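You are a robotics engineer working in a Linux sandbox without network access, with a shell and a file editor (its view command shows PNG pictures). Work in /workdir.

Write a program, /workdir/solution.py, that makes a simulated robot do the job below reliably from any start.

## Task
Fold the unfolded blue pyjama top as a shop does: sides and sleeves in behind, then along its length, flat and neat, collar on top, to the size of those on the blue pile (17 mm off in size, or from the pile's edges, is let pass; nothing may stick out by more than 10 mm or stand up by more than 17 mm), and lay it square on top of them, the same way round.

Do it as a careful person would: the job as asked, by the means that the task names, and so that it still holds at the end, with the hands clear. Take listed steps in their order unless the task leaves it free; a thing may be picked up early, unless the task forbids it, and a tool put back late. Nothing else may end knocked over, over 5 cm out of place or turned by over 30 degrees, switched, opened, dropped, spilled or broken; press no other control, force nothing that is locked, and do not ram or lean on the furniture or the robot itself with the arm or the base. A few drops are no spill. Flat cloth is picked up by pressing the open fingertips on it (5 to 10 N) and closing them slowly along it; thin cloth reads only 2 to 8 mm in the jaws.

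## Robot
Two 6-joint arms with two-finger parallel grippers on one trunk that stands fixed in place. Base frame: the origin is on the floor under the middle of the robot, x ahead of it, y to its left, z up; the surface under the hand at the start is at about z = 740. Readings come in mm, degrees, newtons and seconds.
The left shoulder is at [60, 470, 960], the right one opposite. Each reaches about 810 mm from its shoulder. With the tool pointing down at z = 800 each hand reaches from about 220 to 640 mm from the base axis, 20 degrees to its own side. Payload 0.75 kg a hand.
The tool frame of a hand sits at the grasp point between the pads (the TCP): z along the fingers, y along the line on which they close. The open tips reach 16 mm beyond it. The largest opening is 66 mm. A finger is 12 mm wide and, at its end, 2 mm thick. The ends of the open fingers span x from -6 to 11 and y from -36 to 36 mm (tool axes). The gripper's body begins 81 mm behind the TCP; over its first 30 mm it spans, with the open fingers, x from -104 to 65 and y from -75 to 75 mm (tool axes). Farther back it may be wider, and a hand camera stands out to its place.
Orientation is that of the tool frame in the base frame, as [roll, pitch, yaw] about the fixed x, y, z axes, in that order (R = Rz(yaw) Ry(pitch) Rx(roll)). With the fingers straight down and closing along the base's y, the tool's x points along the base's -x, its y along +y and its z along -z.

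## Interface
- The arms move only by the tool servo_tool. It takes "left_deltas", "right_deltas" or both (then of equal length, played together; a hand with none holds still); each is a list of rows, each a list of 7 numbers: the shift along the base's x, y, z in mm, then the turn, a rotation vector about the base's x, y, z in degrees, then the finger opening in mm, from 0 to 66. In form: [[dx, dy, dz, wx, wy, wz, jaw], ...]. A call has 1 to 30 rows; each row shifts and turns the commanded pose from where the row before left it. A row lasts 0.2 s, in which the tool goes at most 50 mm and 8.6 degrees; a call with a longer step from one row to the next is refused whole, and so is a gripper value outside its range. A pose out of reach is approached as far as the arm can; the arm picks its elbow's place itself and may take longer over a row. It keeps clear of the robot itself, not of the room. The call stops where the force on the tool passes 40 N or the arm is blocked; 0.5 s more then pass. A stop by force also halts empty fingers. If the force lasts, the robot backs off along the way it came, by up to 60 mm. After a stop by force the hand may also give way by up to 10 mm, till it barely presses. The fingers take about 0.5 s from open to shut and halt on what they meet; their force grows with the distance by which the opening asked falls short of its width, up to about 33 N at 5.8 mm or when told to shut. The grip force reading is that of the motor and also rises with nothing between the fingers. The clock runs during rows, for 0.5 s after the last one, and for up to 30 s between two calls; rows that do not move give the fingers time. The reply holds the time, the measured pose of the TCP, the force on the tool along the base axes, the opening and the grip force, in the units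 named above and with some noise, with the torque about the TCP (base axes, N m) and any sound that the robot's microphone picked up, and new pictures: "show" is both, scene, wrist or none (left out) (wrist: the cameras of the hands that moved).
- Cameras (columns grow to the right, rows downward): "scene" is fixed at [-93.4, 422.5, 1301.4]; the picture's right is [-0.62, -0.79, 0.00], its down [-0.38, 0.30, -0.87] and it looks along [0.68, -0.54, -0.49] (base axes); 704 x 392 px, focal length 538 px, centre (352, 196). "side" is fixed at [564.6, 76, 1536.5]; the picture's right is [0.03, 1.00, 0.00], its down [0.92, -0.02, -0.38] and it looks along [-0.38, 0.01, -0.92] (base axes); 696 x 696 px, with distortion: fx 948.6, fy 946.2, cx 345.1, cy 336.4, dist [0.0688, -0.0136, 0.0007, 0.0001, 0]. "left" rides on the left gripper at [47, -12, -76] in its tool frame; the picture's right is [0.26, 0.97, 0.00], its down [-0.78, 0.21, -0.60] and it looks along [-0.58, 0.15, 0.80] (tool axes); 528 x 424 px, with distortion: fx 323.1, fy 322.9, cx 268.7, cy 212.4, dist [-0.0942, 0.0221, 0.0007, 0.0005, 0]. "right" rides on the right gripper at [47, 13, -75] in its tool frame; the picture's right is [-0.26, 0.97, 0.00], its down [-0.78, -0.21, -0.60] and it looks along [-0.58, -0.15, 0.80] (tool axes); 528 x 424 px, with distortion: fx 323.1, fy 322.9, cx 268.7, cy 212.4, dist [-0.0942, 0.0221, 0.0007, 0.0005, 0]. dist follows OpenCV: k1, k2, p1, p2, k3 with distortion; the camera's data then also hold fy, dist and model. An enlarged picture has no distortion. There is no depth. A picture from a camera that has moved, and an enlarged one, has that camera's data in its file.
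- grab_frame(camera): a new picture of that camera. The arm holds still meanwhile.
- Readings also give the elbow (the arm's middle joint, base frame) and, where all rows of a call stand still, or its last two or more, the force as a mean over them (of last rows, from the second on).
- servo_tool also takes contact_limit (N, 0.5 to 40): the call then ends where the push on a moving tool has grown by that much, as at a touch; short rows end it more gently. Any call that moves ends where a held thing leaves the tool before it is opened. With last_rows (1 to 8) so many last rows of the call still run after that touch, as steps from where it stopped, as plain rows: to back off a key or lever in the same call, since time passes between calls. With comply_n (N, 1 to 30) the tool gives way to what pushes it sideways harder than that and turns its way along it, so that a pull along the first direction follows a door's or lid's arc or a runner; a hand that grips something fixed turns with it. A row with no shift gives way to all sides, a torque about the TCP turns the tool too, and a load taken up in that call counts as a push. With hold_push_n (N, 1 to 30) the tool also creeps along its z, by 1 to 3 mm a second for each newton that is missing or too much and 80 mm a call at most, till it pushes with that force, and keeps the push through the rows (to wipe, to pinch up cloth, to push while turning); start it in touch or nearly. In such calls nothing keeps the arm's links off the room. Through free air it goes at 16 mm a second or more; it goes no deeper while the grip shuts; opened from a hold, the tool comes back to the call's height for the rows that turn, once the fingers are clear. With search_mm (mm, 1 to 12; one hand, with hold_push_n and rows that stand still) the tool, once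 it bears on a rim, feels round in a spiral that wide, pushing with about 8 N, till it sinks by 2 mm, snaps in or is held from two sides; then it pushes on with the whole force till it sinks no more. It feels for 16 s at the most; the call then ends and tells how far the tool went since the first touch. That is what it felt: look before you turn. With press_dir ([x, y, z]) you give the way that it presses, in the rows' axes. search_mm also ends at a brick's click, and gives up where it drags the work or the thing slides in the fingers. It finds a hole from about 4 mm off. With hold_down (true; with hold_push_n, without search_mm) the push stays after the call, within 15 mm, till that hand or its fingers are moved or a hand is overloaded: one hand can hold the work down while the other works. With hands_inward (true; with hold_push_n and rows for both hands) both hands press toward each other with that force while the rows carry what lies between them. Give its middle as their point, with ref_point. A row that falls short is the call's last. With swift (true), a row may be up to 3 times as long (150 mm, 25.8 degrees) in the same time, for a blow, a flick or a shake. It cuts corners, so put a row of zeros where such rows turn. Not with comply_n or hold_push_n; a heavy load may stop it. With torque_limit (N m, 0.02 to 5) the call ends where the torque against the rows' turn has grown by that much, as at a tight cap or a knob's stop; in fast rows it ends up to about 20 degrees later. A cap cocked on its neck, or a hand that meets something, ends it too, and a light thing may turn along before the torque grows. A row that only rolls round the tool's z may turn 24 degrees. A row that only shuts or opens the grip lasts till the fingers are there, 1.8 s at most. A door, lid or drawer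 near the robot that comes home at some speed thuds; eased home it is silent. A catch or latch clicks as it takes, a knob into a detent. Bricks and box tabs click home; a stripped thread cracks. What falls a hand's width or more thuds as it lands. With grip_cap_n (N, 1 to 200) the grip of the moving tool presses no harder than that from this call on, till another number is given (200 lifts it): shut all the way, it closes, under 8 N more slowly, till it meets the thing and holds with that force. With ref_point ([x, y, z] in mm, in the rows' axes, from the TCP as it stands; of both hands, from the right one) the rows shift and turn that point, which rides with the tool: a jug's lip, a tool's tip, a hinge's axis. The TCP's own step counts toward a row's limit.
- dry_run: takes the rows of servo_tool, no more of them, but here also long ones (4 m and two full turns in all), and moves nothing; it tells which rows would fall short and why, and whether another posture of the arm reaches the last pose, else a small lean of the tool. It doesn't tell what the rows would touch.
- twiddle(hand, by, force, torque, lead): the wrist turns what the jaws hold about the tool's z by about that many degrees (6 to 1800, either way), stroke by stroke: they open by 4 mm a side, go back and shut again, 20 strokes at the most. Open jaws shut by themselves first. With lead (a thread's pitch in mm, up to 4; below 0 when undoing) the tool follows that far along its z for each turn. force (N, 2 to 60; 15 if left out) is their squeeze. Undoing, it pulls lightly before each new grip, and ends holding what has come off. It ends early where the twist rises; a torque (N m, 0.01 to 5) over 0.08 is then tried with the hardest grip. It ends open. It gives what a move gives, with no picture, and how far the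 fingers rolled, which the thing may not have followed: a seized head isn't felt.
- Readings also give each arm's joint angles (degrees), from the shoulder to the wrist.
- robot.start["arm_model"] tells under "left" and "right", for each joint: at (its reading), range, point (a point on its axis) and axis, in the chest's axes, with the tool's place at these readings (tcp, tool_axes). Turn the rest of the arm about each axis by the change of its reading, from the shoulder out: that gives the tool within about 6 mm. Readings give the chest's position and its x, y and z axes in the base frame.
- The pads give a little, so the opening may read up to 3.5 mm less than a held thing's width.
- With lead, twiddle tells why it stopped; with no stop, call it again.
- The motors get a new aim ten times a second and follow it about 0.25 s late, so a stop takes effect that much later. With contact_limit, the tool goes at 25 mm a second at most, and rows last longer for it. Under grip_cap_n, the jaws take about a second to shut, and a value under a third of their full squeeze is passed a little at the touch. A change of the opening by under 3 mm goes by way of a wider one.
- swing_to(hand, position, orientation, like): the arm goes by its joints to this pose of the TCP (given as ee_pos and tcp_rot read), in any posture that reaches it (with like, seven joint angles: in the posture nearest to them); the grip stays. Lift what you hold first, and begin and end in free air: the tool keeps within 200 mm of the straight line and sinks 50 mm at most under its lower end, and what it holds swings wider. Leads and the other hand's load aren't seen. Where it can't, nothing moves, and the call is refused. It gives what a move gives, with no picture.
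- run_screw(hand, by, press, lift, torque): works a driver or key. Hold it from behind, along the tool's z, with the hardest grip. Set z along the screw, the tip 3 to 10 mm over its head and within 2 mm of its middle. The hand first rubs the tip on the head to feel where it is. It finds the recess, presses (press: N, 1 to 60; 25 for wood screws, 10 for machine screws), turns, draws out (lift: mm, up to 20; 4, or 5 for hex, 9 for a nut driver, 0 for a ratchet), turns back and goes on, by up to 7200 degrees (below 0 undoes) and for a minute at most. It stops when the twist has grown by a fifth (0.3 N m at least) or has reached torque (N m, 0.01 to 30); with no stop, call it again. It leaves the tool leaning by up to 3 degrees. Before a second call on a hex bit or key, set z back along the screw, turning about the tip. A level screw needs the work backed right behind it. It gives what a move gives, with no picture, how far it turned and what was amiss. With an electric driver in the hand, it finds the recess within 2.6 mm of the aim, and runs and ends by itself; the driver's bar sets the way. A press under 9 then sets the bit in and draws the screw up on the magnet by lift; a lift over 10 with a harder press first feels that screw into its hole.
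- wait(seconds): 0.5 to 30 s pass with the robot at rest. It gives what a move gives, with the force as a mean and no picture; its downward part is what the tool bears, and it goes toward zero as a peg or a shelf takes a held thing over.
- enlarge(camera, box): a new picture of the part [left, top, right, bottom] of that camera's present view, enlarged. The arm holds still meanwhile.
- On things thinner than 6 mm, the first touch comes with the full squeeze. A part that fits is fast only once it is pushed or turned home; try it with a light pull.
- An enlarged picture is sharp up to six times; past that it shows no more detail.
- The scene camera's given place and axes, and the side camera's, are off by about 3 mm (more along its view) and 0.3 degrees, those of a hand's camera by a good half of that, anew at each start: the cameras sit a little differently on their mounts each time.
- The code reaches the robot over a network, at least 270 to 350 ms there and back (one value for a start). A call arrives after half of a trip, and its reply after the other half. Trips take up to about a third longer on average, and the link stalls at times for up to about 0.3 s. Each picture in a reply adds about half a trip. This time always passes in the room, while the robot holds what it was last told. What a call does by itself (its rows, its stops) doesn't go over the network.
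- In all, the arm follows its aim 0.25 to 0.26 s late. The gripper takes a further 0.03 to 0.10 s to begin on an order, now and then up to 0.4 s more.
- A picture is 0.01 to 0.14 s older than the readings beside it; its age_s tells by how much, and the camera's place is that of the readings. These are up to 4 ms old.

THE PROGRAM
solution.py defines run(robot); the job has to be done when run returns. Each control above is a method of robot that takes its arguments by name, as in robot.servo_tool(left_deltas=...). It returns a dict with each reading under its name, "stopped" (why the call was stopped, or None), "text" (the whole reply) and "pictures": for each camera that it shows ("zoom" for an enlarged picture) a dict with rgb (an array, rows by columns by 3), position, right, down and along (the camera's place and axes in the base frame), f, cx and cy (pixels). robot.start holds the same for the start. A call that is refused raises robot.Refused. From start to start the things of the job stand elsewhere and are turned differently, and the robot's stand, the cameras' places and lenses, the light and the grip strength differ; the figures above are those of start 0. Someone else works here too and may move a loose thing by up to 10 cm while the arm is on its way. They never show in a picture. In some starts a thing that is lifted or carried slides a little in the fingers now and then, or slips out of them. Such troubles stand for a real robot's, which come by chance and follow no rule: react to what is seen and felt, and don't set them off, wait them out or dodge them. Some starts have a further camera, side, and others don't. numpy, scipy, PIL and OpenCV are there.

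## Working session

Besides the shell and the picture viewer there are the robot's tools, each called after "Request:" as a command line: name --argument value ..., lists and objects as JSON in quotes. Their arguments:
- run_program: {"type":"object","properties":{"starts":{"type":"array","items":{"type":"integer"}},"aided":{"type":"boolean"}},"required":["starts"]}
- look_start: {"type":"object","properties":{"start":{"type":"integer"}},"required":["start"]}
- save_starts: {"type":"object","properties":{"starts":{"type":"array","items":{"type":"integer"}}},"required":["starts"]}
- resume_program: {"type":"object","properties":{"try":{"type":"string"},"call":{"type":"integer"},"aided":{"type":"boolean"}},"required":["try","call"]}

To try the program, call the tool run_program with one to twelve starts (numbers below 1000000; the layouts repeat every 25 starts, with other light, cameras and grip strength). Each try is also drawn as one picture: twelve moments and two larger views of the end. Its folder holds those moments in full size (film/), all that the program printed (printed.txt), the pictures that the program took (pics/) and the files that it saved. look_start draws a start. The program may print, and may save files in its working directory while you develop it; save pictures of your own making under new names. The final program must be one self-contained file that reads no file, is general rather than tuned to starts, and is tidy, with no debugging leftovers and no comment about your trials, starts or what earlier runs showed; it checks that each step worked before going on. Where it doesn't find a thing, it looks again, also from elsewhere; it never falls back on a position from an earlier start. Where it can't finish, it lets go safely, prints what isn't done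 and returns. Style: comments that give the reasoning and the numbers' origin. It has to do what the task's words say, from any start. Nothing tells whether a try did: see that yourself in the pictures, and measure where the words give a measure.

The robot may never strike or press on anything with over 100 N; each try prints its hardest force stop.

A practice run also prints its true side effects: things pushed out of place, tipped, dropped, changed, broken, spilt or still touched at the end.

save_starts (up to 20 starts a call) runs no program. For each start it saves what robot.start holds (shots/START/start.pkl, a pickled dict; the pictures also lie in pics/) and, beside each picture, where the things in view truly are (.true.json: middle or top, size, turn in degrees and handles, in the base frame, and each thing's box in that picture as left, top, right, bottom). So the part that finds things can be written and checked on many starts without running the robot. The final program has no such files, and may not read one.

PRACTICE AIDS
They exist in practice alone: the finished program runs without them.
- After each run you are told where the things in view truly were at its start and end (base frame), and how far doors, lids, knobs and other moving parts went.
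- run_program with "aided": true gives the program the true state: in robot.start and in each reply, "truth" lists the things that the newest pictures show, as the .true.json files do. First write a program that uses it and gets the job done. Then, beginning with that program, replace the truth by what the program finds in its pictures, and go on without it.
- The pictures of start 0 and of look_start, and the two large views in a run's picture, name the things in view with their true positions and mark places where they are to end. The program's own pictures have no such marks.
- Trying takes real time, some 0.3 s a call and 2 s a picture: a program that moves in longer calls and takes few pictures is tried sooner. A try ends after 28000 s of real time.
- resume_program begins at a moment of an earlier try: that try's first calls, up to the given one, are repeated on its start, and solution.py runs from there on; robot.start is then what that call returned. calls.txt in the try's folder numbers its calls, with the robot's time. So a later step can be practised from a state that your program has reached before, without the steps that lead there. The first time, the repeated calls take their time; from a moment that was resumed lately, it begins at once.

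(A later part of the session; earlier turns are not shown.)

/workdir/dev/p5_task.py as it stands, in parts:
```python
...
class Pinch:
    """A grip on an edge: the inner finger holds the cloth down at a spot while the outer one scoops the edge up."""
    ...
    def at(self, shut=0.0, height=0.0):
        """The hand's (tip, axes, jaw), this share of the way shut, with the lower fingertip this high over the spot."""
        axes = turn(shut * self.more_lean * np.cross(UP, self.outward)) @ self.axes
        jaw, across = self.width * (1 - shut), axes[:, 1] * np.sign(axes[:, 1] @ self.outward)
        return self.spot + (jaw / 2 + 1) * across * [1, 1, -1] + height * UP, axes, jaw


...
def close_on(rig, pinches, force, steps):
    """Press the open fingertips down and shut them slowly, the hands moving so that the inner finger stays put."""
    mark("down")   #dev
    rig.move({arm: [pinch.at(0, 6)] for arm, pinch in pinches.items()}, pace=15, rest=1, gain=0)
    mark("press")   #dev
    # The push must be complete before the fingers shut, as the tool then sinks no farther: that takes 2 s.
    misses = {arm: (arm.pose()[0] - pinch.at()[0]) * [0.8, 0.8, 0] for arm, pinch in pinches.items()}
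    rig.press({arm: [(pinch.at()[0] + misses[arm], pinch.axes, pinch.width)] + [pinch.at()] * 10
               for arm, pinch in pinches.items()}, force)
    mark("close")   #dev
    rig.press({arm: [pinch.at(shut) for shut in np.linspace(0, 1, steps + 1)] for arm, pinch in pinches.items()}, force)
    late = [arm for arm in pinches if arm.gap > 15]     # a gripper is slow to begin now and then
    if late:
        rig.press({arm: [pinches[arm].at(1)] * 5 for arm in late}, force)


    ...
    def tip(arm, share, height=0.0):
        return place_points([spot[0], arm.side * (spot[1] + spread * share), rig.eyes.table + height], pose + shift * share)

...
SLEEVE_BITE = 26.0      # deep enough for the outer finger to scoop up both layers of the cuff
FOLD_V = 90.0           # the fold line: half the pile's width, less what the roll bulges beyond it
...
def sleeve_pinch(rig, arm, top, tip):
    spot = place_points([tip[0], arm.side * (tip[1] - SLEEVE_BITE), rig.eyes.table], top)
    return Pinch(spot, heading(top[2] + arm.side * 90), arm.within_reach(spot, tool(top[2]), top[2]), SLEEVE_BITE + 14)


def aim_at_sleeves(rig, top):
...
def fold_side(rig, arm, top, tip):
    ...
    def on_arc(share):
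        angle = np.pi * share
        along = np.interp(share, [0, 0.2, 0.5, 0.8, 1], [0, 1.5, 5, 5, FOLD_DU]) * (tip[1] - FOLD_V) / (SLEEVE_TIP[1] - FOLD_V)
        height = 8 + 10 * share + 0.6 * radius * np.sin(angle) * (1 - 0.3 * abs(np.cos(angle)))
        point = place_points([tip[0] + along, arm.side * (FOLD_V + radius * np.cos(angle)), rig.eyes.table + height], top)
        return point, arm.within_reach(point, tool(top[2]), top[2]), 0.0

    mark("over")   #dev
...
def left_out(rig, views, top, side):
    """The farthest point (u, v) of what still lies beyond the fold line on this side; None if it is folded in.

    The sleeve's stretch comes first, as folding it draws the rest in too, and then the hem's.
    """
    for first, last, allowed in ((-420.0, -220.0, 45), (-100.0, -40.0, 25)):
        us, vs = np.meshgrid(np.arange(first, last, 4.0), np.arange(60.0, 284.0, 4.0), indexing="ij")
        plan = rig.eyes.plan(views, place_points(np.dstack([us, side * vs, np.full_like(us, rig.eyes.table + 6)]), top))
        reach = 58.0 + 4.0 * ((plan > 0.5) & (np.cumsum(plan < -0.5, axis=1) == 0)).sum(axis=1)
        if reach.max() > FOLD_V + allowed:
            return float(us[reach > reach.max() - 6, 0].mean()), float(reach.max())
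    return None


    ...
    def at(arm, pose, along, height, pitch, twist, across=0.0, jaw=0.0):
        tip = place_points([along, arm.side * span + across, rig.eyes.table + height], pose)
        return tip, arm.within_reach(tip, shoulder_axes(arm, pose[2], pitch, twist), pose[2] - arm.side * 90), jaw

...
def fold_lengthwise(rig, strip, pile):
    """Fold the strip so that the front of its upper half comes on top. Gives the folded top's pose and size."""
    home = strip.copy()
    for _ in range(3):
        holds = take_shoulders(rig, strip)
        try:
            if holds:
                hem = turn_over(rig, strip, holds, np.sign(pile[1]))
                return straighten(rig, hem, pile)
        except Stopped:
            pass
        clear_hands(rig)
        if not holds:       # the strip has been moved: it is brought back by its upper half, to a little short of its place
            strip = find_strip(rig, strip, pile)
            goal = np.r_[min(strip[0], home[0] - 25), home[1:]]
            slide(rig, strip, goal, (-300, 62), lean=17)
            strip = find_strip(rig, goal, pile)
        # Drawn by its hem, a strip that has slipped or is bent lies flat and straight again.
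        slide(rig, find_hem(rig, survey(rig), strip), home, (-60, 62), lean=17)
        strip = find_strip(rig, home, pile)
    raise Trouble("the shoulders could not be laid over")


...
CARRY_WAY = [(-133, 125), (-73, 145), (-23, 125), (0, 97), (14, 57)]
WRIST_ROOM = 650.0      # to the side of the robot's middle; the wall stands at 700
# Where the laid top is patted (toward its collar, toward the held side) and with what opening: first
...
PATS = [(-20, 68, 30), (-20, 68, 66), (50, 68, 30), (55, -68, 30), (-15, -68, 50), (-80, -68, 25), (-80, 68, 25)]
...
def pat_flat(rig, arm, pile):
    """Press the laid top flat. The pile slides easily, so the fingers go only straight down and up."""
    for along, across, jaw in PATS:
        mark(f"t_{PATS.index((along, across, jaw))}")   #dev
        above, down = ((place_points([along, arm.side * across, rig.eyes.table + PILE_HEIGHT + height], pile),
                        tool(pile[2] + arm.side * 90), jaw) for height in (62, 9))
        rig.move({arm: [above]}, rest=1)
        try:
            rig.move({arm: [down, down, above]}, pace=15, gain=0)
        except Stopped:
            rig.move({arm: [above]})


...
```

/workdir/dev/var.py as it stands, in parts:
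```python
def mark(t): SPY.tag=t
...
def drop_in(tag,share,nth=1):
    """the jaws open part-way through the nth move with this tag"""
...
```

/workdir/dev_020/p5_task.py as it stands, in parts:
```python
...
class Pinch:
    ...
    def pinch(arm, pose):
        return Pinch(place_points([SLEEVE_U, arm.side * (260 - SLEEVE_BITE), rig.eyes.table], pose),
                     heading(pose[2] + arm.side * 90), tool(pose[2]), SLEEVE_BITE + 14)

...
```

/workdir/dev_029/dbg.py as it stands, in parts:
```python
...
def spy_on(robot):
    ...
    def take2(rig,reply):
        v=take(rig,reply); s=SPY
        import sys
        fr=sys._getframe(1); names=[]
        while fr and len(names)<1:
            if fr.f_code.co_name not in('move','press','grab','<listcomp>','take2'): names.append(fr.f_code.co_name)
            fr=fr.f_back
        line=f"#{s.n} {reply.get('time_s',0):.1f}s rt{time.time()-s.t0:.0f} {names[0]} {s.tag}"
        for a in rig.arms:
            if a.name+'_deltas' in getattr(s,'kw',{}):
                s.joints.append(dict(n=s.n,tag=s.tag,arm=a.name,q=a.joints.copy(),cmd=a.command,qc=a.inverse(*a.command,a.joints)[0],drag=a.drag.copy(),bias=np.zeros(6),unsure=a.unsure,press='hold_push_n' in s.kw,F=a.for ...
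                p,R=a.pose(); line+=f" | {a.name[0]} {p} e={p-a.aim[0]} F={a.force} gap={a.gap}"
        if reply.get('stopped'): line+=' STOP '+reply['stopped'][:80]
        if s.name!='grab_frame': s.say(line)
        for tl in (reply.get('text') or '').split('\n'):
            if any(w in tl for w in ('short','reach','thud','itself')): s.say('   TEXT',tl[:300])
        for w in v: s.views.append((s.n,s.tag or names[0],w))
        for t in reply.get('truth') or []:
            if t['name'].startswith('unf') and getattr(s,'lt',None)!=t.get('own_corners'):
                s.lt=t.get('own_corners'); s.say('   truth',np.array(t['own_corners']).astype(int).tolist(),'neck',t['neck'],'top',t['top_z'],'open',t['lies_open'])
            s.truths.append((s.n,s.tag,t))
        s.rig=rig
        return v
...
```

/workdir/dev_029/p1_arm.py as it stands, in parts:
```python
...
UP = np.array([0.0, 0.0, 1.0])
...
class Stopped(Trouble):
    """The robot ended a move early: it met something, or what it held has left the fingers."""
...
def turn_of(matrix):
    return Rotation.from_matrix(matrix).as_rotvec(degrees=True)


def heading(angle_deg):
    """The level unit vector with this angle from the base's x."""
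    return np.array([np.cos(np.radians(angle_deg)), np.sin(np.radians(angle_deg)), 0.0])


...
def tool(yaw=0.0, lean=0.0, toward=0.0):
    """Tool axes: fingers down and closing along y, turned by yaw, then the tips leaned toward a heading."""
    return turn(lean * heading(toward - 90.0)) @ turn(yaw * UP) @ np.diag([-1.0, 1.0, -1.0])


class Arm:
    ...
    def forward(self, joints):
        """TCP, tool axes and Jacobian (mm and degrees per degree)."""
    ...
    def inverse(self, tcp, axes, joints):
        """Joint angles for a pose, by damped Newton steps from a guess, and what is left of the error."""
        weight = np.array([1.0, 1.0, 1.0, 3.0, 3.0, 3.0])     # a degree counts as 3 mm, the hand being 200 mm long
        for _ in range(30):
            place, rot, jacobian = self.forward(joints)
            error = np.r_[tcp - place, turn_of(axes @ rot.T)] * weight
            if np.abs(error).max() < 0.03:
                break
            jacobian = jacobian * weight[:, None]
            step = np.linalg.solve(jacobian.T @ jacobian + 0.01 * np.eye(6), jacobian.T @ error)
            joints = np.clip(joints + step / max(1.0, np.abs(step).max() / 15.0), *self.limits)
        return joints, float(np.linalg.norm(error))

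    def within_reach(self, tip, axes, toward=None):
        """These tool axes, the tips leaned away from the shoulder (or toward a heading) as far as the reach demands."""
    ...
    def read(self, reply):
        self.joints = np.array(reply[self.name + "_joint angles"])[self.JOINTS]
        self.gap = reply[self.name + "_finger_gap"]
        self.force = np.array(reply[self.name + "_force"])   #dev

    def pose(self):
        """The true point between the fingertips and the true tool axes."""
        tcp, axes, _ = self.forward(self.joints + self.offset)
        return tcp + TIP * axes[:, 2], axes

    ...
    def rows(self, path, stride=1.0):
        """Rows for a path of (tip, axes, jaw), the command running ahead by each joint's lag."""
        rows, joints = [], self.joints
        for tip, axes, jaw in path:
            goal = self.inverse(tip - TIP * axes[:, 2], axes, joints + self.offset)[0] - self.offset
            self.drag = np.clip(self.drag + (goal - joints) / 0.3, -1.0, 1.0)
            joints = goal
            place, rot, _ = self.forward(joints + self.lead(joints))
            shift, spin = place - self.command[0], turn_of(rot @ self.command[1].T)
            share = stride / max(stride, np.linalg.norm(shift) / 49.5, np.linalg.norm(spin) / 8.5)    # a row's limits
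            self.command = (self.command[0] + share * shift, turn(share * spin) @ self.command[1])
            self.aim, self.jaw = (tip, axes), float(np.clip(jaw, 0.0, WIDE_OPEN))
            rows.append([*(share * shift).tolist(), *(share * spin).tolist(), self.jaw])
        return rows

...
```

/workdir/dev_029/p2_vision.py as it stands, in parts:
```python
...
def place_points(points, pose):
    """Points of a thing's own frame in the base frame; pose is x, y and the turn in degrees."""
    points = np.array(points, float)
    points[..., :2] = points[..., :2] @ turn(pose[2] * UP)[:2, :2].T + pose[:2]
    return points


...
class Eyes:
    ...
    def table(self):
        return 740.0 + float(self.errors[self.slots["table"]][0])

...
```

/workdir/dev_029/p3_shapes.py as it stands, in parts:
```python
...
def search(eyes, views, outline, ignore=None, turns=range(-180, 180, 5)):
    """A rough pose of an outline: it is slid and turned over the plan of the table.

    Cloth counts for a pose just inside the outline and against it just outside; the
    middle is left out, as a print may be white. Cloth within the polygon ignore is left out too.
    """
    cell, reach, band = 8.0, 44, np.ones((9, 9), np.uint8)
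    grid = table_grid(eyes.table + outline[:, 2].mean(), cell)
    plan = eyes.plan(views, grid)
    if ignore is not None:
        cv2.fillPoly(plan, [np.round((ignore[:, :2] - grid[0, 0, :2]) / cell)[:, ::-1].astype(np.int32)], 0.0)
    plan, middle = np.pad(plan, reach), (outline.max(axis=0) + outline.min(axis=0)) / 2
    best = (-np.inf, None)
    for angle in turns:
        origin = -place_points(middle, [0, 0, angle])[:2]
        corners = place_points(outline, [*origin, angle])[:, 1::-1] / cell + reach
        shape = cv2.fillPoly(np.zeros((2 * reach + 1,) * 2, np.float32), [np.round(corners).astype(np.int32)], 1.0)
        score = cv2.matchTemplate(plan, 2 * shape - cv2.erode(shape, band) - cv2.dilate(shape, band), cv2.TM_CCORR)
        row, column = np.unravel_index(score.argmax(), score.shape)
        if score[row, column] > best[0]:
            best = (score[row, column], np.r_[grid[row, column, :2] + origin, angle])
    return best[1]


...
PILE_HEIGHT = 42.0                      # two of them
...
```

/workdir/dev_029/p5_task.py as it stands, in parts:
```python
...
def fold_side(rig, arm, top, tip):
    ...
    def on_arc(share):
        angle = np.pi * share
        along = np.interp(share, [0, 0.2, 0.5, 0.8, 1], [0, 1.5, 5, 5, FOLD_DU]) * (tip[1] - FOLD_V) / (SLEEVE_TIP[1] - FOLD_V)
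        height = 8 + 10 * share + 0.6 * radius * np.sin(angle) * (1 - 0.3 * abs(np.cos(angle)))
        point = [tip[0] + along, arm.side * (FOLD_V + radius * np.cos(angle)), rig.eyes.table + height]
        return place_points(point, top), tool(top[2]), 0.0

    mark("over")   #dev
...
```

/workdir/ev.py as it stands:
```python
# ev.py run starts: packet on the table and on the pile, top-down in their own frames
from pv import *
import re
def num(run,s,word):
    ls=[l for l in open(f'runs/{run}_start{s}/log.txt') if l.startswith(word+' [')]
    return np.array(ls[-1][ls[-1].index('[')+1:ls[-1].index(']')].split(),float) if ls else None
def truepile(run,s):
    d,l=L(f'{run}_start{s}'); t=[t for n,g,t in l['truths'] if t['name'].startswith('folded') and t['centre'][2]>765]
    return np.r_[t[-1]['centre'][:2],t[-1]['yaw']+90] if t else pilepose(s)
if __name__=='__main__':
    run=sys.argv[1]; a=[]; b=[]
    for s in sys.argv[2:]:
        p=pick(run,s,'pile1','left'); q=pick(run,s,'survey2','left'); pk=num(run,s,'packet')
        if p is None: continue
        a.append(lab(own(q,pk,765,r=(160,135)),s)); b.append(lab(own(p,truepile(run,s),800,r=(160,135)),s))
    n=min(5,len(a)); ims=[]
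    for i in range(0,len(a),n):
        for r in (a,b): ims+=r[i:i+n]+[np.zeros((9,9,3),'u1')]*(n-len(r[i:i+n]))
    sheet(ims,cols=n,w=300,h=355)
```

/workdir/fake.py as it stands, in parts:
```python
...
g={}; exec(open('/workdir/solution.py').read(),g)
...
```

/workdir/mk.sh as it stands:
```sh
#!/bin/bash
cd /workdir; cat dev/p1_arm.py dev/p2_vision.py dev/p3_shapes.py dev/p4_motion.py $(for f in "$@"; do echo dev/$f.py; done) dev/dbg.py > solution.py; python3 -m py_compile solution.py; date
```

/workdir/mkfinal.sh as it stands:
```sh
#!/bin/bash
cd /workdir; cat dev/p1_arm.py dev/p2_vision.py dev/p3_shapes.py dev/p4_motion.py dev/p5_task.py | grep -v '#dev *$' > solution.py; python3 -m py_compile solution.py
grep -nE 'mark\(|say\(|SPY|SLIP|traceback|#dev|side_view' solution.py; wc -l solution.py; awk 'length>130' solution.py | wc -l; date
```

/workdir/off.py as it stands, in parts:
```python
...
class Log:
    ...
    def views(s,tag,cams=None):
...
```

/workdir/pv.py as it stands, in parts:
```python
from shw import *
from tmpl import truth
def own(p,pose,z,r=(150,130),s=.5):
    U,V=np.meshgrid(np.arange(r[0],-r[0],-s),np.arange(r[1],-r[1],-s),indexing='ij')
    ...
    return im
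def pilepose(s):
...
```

```bash
cd /workdir && for f in runs/030_start{777,778,780,790}/log.txt runs/029_start{751,754,755,757,759}/log.txt; do echo $f; grep -B1 TEXT $f | cut -c1-230 | grep -v '^--'; done
```

```text
runs/030_start777/log.txt
#54 123.0s rt712 slide slide | l [649.4  27.9 748.7] e=[ 40.5 -32.6   0.9] F=[-4.8  4.6  5.3] gap=0.0 | r [656.4 -88.4 747.1] e=[ 32.  -25.8  -0.8] F=[-7.1 -3.7  4.3] gap=0.0
   TEXT left hand out of reach, approached as far as the arm can: row 11 (row 11: joint 2 at its end (1 is at the shoulder); short by 3.0 mm and 0.0 degrees)
runs/030_start778/log.txt
#34 79.6s rt617 slide slide | l [584.6 -32.1 749.3] e=[ 37.3 -40.1   1.4] F=[-3.8  4.   6.4] gap=0.0 | r [ 574.6 -156.8  743.2] e=[ 27.  -40.8  -4.7] F=[-7.4 -1.4  6. ] gap=0.0
   TEXT left hand out of reach, approached as far as the arm can: row 11 (row 11: joint 2 at its end (1 is at the shoulder); short by 6.0 mm and 0.0 degrees)
#54 121.3s rt755 slide slide | l [635.7 -11.6 785.9] e=[ 5.5 -7.9 38. ] F=[-2.1  2.3  2.9] gap=0.0 | r [ 628.  -128.1  747.9] e=[ 1.5 -0.5 -0. ] F=[-6.1 -2.4  4.6] gap=0.0
   TEXT left hand out of reach, approached as far as the arm can: row 3 (row 3: joint 2 at its end (1 is at the shoulder); short by 0.0 mm and 0.0 degrees)
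runs/030_start780/log.txt
#74 162.7s rt1396 pat_flat t_6 | l [237.9 436.3 808.7] e=[  0.7   0.1 -35.7] F=[ 1.7 -0.1  3.7] gap=25.0
   TEXT left hand out of reach, approached as far as the arm can: row 3 (row 3: the arm would meet the robot's body; short by 3.0 mm and 0.0 degrees)
runs/030_start790/log.txt
#74 167.2s rt1323 pat_flat t_6 | l [242.7 497.6 795.6] e=[  0.8   0.4 -48.5] F=[0.4 1.7 3.6] gap=24.7
   TEXT left hand out of reach, approached as far as the arm can: row 4 (row 4: the arm would meet the robot's body; short by 4.0 mm and 0.0 degrees)
runs/029_start751/log.txt
#89 196.2s rt1151 pat_flat t_6 | l [223.3 433.7 813.8] e=[ -0.1   0.7 -30.1] F=[0.1 0.1 2.3] gap=25.0
   TEXT left hand out of reach, approached as far as the arm can: row 3 (row 3: the arm would meet the robot's body; short by 11.0 mm and 0.0 degrees)
runs/029_start754/log.txt
#34 78.5s rt418 slide slide | l [584.6 -36.6 750.2] e=[ 42.2 -51.3   2.1] F=[-4.1  5.3  8.1] gap=0.0 | r [ 575.3 -156.6  740. ] e=[ 34.6 -47.4  -8. ] F=[-6.9 -1.7  4.8] gap=0.0
   TEXT left hand out of reach, approached as far as the arm can: row 12 (row 12: joint 2 at its end (1 is at the shoulder); short by 6.0 mm and 0.0 degrees)
#92 208.1s rt1153 pat_flat t_6 | l [235.4 447.1 803.1] e=[  1.4   0.2 -39. ] F=[0.5 0.1 3.3] gap=24.6
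   TEXT left hand out of reach, approached as far as the arm can: row 4 (row 4: the arm would meet the robot's body; short by 13.0 mm and 0.0 degrees)
runs/029_start755/log.txt
#88 191.4s rt1126 pat_flat t_6 | l [237.6 436.3 807.8] e=[  0.9   0.3 -36.3] F=[ 1.6 -0.9  4.2] gap=25.0
   TEXT left hand out of reach, approached as far as the arm can: row 4 (row 4: the arm would meet the robot's body; short by 13.0 mm and 0.0 degrees)
runs/029_start757/log.txt
#88 188.3s rt1168 pat_flat t_6 | l [239.6 447.3 803.4] e=[  1.3   0.5 -40.5] F=[0.5 0.7 1.9] gap=25.0
   TEXT left hand out of reach, approached as far as the arm can: row 4 (row 4: the arm would meet the robot's body; short by 12.0 mm and 0.0 degrees)
runs/029_start759/log.txt
#93 204.6s rt1138 pat_flat t_6 | l [228.  449.4 809.7] e=[  0.1  -0.4 -34.4] F=[1.6 0.  2.5] gap=24.9
   TEXT left hand out of reach, approached as far as the arm can: row 3 (row 3: the arm would meet the robot's body; short by 6.0 mm and 0.0 degrees)
```

```bash
cd /workdir && for f in runs/0{29,30}_start*/log.txt; do grep -A1 'pat_flat t_6' $f | grep -v '^--' | awk '/pat_flat t_6/{l=$0} /TEXT/{t=1} END{if(l){sub(/.*\| l /,"",l); sub(/F=.*/,"",l); print l, t?"SHORT":""}}'; done | sort -k1.2n
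```

```text
[223.3 433.7 813.8] e=[ -0.1   0.7 -30.1]  SHORT
[228.  449.4 809.7] e=[  0.1  -0.4 -34.4]  SHORT
[235.4 447.1 803.1] e=[  1.4   0.2 -39. ]  SHORT
[237.6 436.3 807.8] e=[  0.9   0.3 -36.3]  SHORT
[237.9 436.3 808.7] e=[  0.7   0.1 -35.7]  SHORT
[239.6 447.3 803.4] e=[  1.3   0.5 -40.5]  SHORT
[242.7 497.6 795.6] e=[  0.8   0.4 -48.5]  SHORT
[257.  463.2 844.6] e=[1.1 0.9 0. ]  
[260.5 453.7 843.5] e=[ 0.4  0.5 -0.7]  
[261.5 450.5 843.2] e=[ 1.7 -1.1 -0.8]  
[264.6 590.7 842.7] e=[ 0.7 -0.5 -0.7]  
[264.9 480.8 842.9] e=[0.9 0.6 0.5]  
[266.8 435.2 841.7] e=[-0.3  0.6 -0.2]  
[268.5 435.9 842.6] e=[0.2 0.9 0.2]  
[271.8 540.1 843.9] e=[-1.5 -0.6 -0.4]  
[288.2 467.3 841.5] e=[-0.8  0.  -1. ]  
[290.4 502.7 842.9] e=[-0.4  0.2  0.6]  
[291.3 499.9 841.9] e=[ 2.  -1.7  0.1]  
[294.  452.3 842.5] e=[ 0.7  0.7 -1.9]  
[308.8 451.1 843.4] e=[-1.7 -0.8 -0.5]  
[309.8 453.2 841.2] e=[ 0.1  1.1 -1.5]  
[322.8 447.3 844.1] e=[ 0.9  1.  -0.1]  
```

```bash
cd /workdir && python3 - <<'EOF'
from off import *
from ev import num
import glob
def prof(eyes,views,top,side):
    us, vs = np.meshgrid(np.arange(-240.,0, 20.0), np.arange(60.0, 284.0, 4.0), indexing="ij")
    plan = eyes.plan(views, place_points(np.dstack([us, side * vs, np.full_like(us, eyes.table + 6)]), top))
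    return (58.0 + 4.0 * ((plan > 0.5) & (np.cumsum(plan < -0.5, axis=1) == 0)).sum(axis=1)).astype(int)
print(np.arange(-240,0,20))
for run,s,ks in (('029',758,(0,1)),('030',776,(0,)),('030',779,(0,)),('029',757,(-1,))):
    L=Log(run,s); sq=num(run,s,'squared'); V=L.views('survey1'); ns=[v.n for v in V if v.camera=='scene']
    for k in ks: print(s,k,prof(L.eyes,[v for v in V if v.n in(ns[k],ns[k]+1)],sq,1))
EOF
```

```text
[-240 -220 -200 -180 -160 -140 -120 -100  -80  -60  -40  -20]
758 0 [150 154 162 162 166 166 166 166 166 166 166 166]
758 1 [ 90  90  90 102 110 118 130 142 154 166 146  98]
776 0 [130 134 134 138 142 142 146 150 154 154 162 162]
779 0 [134 138 142 142 146 146 150 154 158 162 162 166]
757 -1 [86 86 86 86 86 86 86 86 86 82 86 82]
```

```bash
cd /workdir && grep -h '^outermost' runs/02[689]_start*/log.txt | grep -oE ', [0-9]+\.0\)' | tr -d ',)' | sort -n | uniq -c | tr '\n' ';'; echo
python3 - <<'EOF'
p='dev/p5_task.py'; t=open(p).read()
def rep(a,b):
    global t
    assert t.count(a)==1,(t.count(a),a)
    t=t.replace(a,b)
rep('''    spot = place_points([tip[0], arm.side * (tip[1] - SLEEVE_BITE), rig.eyes.table], top)
    return Pinch(spot, heading(top[2] + arm.side * 90), arm.within_reach(spot, tool(top[2]), top[2]), SLEEVE_BITE + 14)
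''','''    spot = place_points([tip[0], arm.side * (tip[1] - SLEEVE_BITE), rig.eyes.table], top)
    # Where the reach demands a lean, it is straight ahead, so that both fingertips meet the table.
    return Pinch(spot, heading(top[2] + arm.side * 90), arm.within_reach(spot, tool(top[2]), top[2]), SLEEVE_BITE + 14)
''')
rep('''        point = place_points([tip[0] + along, arm.side * (FOLD_V + radius * np.cos(angle)), rig.eyes.table + height], top)
        return point, arm.within_reach(point, tool(top[2]), top[2]), 0.0
''','''        point = [tip[0] + along, arm.side * (FOLD_V + radius * np.cos(angle)), rig.eyes.table + height]
        return place_points(point, top), tool(top[2]), 0.0
''')
rep('''    The sleeve's stretch comes first, as folding it draws the rest in too, and then the hem's.
    """
    for first, last, allowed in ((-420.0, -220.0, 45), (-100.0, -40.0, 25)):''','''    A sleeve that is out comes first, as folding it draws the whole side in. Then comes the side's lower
    part, as near the hem as the arm can work, and last the stretch by the armpit.
    """
    for first, last, allowed in ((-420.0, -260.0, 60), (-150.0, -110.0, 25), (-330.0, -200.0, 25)):''')
rep("home, (-60, 62), lean=17)","home, (-110, 62), lean=17)")
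rep('''    for along, across, jaw in PATS:
        mark(f"t_{PATS.index((along, across, jaw))}")   #dev
        above, down = ((place_points([along, arm.side * across, rig.eyes.table + PILE_HEIGHT + height], pile),
                        tool(pile[2] + arm.side * 90), jaw) for height in (62, 9))
''','''    for along, across, jaw in PATS:
        mark(f"t_{PATS.index((along, across, jaw))}")   #dev
        spot = place_points([along, arm.side * across, rig.eyes.table + PILE_HEIGHT], pile)
        spot += max(0.0, NEAREST_X - spot[0]) * heading(pile[2])
        above, down = ((spot + height * UP, tool(pile[2] + arm.side * 90), jaw) for height in (62, 9))
''')
rep('''WRIST_ROOM = 650.0 ''','''NEAREST_X = 263.0       # nearer than this over the pile, the hand would meet its own arm's foot
WRIST_ROOM = 650.0 ''')
rep('''    misses = {arm: (arm.pose()[0] - pinch.at()[0]) * [0.8, 0.8, 0] for arm, pinch in pinches.items()}
''','''    misses = {arm: (arm.pose()[0] - pinch.at()[0]) * [0.8, 0.8, 0] for arm, pinch in pinches.items()}
    if max(np.linalg.norm(miss) for miss in misses.values()) > 20:
        raise Stopped("a hand did not get to the cloth")
''')
open(p,'w').write(t)
p='dev/p1_arm.py'; t=open(p).read()
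rep('''        """Joint angles for a pose, by damped Newton steps from a guess, and what is left of the error."""
        weight = np.array([1.0, 1.0, 1.0, 3.0, 3.0, 3.0])     # a degree counts as 3 mm, the hand being 200 mm long
        for _ in range(30):
            place, rot, jacobian = self.forward(joints)
            error = np.r_[tcp - place, turn_of(axes @ rot.T)] * weight
            if np.abs(error).max() < 0.03:''','''        """Joint angles for a pose, by damped Newton steps from a guess; for one out of reach, the best that were met."""
        weight = np.array([1.0, 1.0, 1.0, 3.0, 3.0, 3.0])     # a degree counts as 3 mm, the hand being 200 mm long
        best, least = joints, np.inf
        for _ in range(30):
            place, rot, jacobian = self.forward(joints)
            error = np.r_[tcp - place, turn_of(axes @ rot.T)] * weight
            if np.linalg.norm(error) < least:
                best, least = joints, np.linalg.norm(error)
            if least < 0.05:''')
rep("        return joints, float(np.linalg.norm(error))","        return best")
rep("joints + self.offset)[0] - self.offset","joints + self.offset) - self.offset")
open(p,'w').write(t)
p='dev/dbg.py'; t=open(p).read()
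rep("qc=a.inverse(*a.command,a.joints)[0]","qc=a.inverse(*a.command,a.joints)")
open(p,'w').write(t)
EOF
cat fake.py
```

```text
     10  86.0;     25  90.0;     27  94.0;      8  98.0;      1  106.0;      1  114.0;      1  154.0;      1  178.0;      3  242.0;      1  246.0;      1  250.0;
# dry check of a program against a perfect arm (pictures are the start's)
import pickle,sys,os,numpy as np
from scipy.spatial.transform import Rotation as Rot
g={}; exec(open('/workdir/solution.py').read(),g)
g['Arm'].LAG_PER_MM=g['Arm'].LAG=g['Arm'].SAG=g['Arm'].SAG_PER_MM=np.zeros(6)
_rows=g['Arm'].rows
def rows(a,path,stride=1.):
    q=a.joints
    for tip,axes,jaw in path:
        q,e=a.inverse(tip-16*axes[:,2],axes,q)
        if e>1: print('plan unreachable',g['SPY'].tag,a.name,tip,round(e))
    return _rows(a,path,stride)
g['Arm'].rows=rows
g['misplaced']=lambda *a:0.; g['left_out']=lambda *a:None
g['locate']=lambda rig,outline,guess,spread,ignore,what,views=None:(np.array(guess,float),views or g['survey'](rig))
g['find_hem']=lambda rig,views,strip:np.r_[g['place_points']([507-strip[0],15],strip),strip[2],92,92]
import json
LEAF=json.load(open('/workdir/leaflets.json')).get(str(int(sys.argv[1])%25),[591,420]) if len(sys.argv)<3 else [591,420]
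CLEAR={}
BOX=np.array([(x,y,z) for z in (-81,-105,-130) for x,y in [(x,y) for x in(-128,-104,-75,-50) for y in(-28,0,28)]+[(x,y) for x in(-22,22) for y in(-75,-50,50,75)]+[(65,-25),(65,25)]]+[(0,y,z) for y in(-36,36) for z in(16,-20,-50)])
def leaf_dist(P):
    dx=np.abs(P[:,0]-LEAF[0]); a=np.array([0,1005.]); b=np.array([96.5,740.]); Q=np.c_[dx,P[:,2]]
    t=np.clip((Q-a)@(b-a)/((b-a)@(b-a)),0,1); d=np.linalg.norm(Q-a-t[:,None]*(b-a),axis=1); d[(dx<96.5*(1005-P[:,2])/265)]=0
    return np.hypot(d,np.maximum(np.abs(P[:,1]-LEAF[1])-210,0))
def clearance(a):
    t,R,_=a.forward(a.joints); w=t-200*R[:,2]
    rot,shift=np.eye(3),np.zeros(3); pts=[]
    for axis,point,step in zip(a.axis,a.point,g['turn'](a.axis*(a.joints-a.at)[:,None])):
        pts.append(rot@point+shift); shift=shift+rot@(point-step@point); rot=rot@step
    links=np.vstack([np.linspace(pts[k],pts[k+1],6) for k in(2,3,4)]+[np.linspace(pts[5],t-110*R[:,2],3)])
    d=min(leaf_dist(t+BOX@R.T).min(),leaf_dist(links).min()-45); k=g['SPY'].tag
    P=t+BOX@R.T; j=leaf_dist(P).argmin()
    if d<CLEAR.get(k,(999,))[0]: CLEAR[k]=(round(d),a.name[0],tuple(t.round().astype(int).tolist()),tuple(BOX[j].tolist()) if leaf_dist(P).min()<=d else 'link')
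def _pile(rig,ignore,guess=None):
    t=max([t for t in g['SPY'].start['truth'] if t['name'].startswith('folded')],key=lambda t:t['centre'][2]); p=np.array([*t['centre'][:2],t['yaw']+90,0.])
    g['look_down_on'](rig,rig.left,np.array([350.,400,0]) if guess is None else p); return p
g['find_pile']=_pile
class Fake:
    fake=1
    class Refused(Exception): pass
    def __init__(s,i):
        s.start=pickle.load(open(f'/workdir/shots/{i%25}/start.pkl','rb')); s.A={h:g['Arm'](h,s.start) for h in('left','right')}; s.cur=dict(s.start); s.P={}; sys.path.insert(0,'/workdir'); o=os.getcwd(); os.chdir('/workdir'); from tmpl import truth; s.start['truth']=truth(i%25)[1]; os.chdir(o)
    def pic(s,c):
        p=dict(s.start['pictures'][c])
        if c in s.A:
            a=s.A[c]; v=g['View'](p,c,g['Arm'](c,s.start)); t,R,_=a.forward(a.joints); v.origin=t+R@v.given[0]; v.axes=R@v.given[1]
            p.update(position=v.origin,right=v.axes[:,0],down=v.axes[:,1],along=v.axes[:,2])
        else: v=g['View'](p,c); v.origin,v.axes=v.given
        import cv2
        sys.path.insert(0,'/workdir'); os_=os.getcwd(); os.chdir('/workdir'); from tmpl import truth; sh,pl,hem,u,_=truth(int(sys.argv[1])%25); os.chdir(os_)
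        h,w=p['rgb'].shape[:2]; U,V=np.meshgrid(np.arange(w),np.arange(h)); Q=v.on_plane(v.rays(np.c_[U.ravel(),V.ravel()]),744)[0]
        tex=np.zeros((2000,2000,3),np.uint8); tex[:]=(150,150,155)
        pose=g['SPY'].__dict__.get('goal',np.r_[hem,g['angle_of'](u),0,0])
        if g['SPY'].tag!='hang': cv2.fillPoly(tex,[np.int32((g['top_outline'](pose)[:,:2]+1000)*16)],(85,120,152),cv2.LINE_AA,4)
        p['rgb']=cv2.remap(tex,np.clip(Q[:,:2]+1000,0,1999).reshape(h,w,2).astype('f4'),None,cv2.INTER_LINEAR); return p
    def servo_tool(s,show='none',swift=False,**kw):
        pics={}; s.cur=dict(s.cur)
        for h,a in s.A.items():
            for r in kw.get(h+'_deltas',[]):
                assert np.linalg.norm(r[:3])<=50*(1+2*swift) and np.linalg.norm(r[3:6])<=8.6*(1+2*swift) and 0<=r[6]<=66 and len(kw[h+'_deltas'])<=30,r
                a.command=(a.command[0]+r[:3],g['turn'](np.array(r[3:6]))@a.command[1]); q,e=a.inverse(*a.command,a.joints)
                if e>1: print('unreachable',g['SPY'].tag,h,a.command[0],e,q)
                if np.abs(q-a.joints).max()>(30 if not swift else 60): print('jump',g['SPY'].tag,h,a.command[0],q-a.joints)
                a.joints=q; clearance(a); s.cur[h+'_finger_gap']=max(7,r[6])
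            s.cur[h+'_joint angles']=np.insert(a.joints,2,0)
            if h+'_deltas' in kw and show in('wrist','both'): pics[h]=s.pic(h)
        s.cur['time_s']+=.8+.2*max(len(kw.get(h+'_deltas',[])) for h in s.A); s.cur['pictures']=pics; return s.cur
    def grab_frame(s,camera): return dict(pictures={camera:s.pic(camera)})
    def dry_run(s,**kw): return dict(text='')
d=f'/tmp/fake_start{sys.argv[1]}'; os.makedirs(d,exist_ok=True); os.chdir(d); g['run'](Fake(int(sys.argv[1])))

print(sys.argv[1],LEAF,*[f'\n   {k} {v}' for k,v in CLEAR.items() if v[0]<35])
```

```bash
cd /workdir && sed -i 's/(-330.0, -200.0, 25))/(-330.0, -200.0, 30))/' dev/p5_task.py && python3 - <<'EOF'
t=open('fake.py').read()
t=t.replace("_rows=g['Arm'].rows\n","_rows=g['Arm'].rows\ndef inv(a,tcp,axes,q):\n    q=a.inverse(tcp,axes,q); p,R,_=a.forward(q); return q,np.linalg.norm(np.r_[tcp-p,3*g['turn_of'](axes@R.T)])\n")
t=t.replace("q,e=a.inverse(tip-16*axes[:,2],axes,q)","q,e=inv(a,tip-16*axes[:,2],axes,q)").replace("q,e=a.inverse(*a.command,a.joints)","q,e=inv(a,*a.command,a.joints)")
t=t.replace("g['left_out']=lambda *a:None","LO=[None,(-130.,150.)] if len(sys.argv)>3 else []; g['left_out']=lambda *a:LO.pop(0) if LO else None")
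open('fake.py','w').write(t)
v=open('dev/var.py').read()
v=v[:v.index("DO={775")]+"INJ['sleeve3']=lambda:drop_in('over',.7,1)\nINJ['sleeve4']=lambda:drop_in('over',.85,3)\nDO={801:'sleeve2',804:'sleeve2',808:'sleeve2',803:'stripb',805:'sleeve3',806:'sleeve4'}\n"
open('dev/var.py','w').write(v)
EOF
./mk.sh p5_task var && python3 fake.py 3 x x| tail -12;  python3 fake.py 5 | tail -5
```

```text
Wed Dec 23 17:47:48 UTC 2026
3 [591, 420] 
   reach (25, 'l', (592, 111, 850), (-22, 75, -81)) 
   slide (31, 'l', (632, 106, 766), (22, 75, -81)) 
   survey0 (15, 'l', (573, 125, 869), (-22, 75, -81)) 
   hover (27, 'l', (553, 121, 871), (-22, 75, -81)) 
   down (26, 'l', (376, 212, 764), (-128, 0, -81)) 
   press (26, 'l', (376, 212, 764), (-128, 0, -81)) 
   close (26, 'l', (376, 192, 764), (-128, 28, -81)) 
   over (23, 'l', (586, 88, 779), (-22, 75, -130)) 
   sweep (10, 'l', (556, 56, 792), (-128, -28, -81)) 
   up2 (16, 'l', (556, 56, 815), (-128, -28, -81)) 
   bring (34, 'l', (393, 152, 834), (-128, 28, -81))
5 [591.0, 470.0] 
   reach (31, 'l', (564, 155, 847), (-22, 75, -81)) 
   down (27, 'l', (375, 228, 761), (-128, 28, -81)) 
   press (27, 'l', (375, 228, 761), (-128, 28, -81)) 
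   close (28, 'l', (375, 223, 761), (-128, 28, -81))
```

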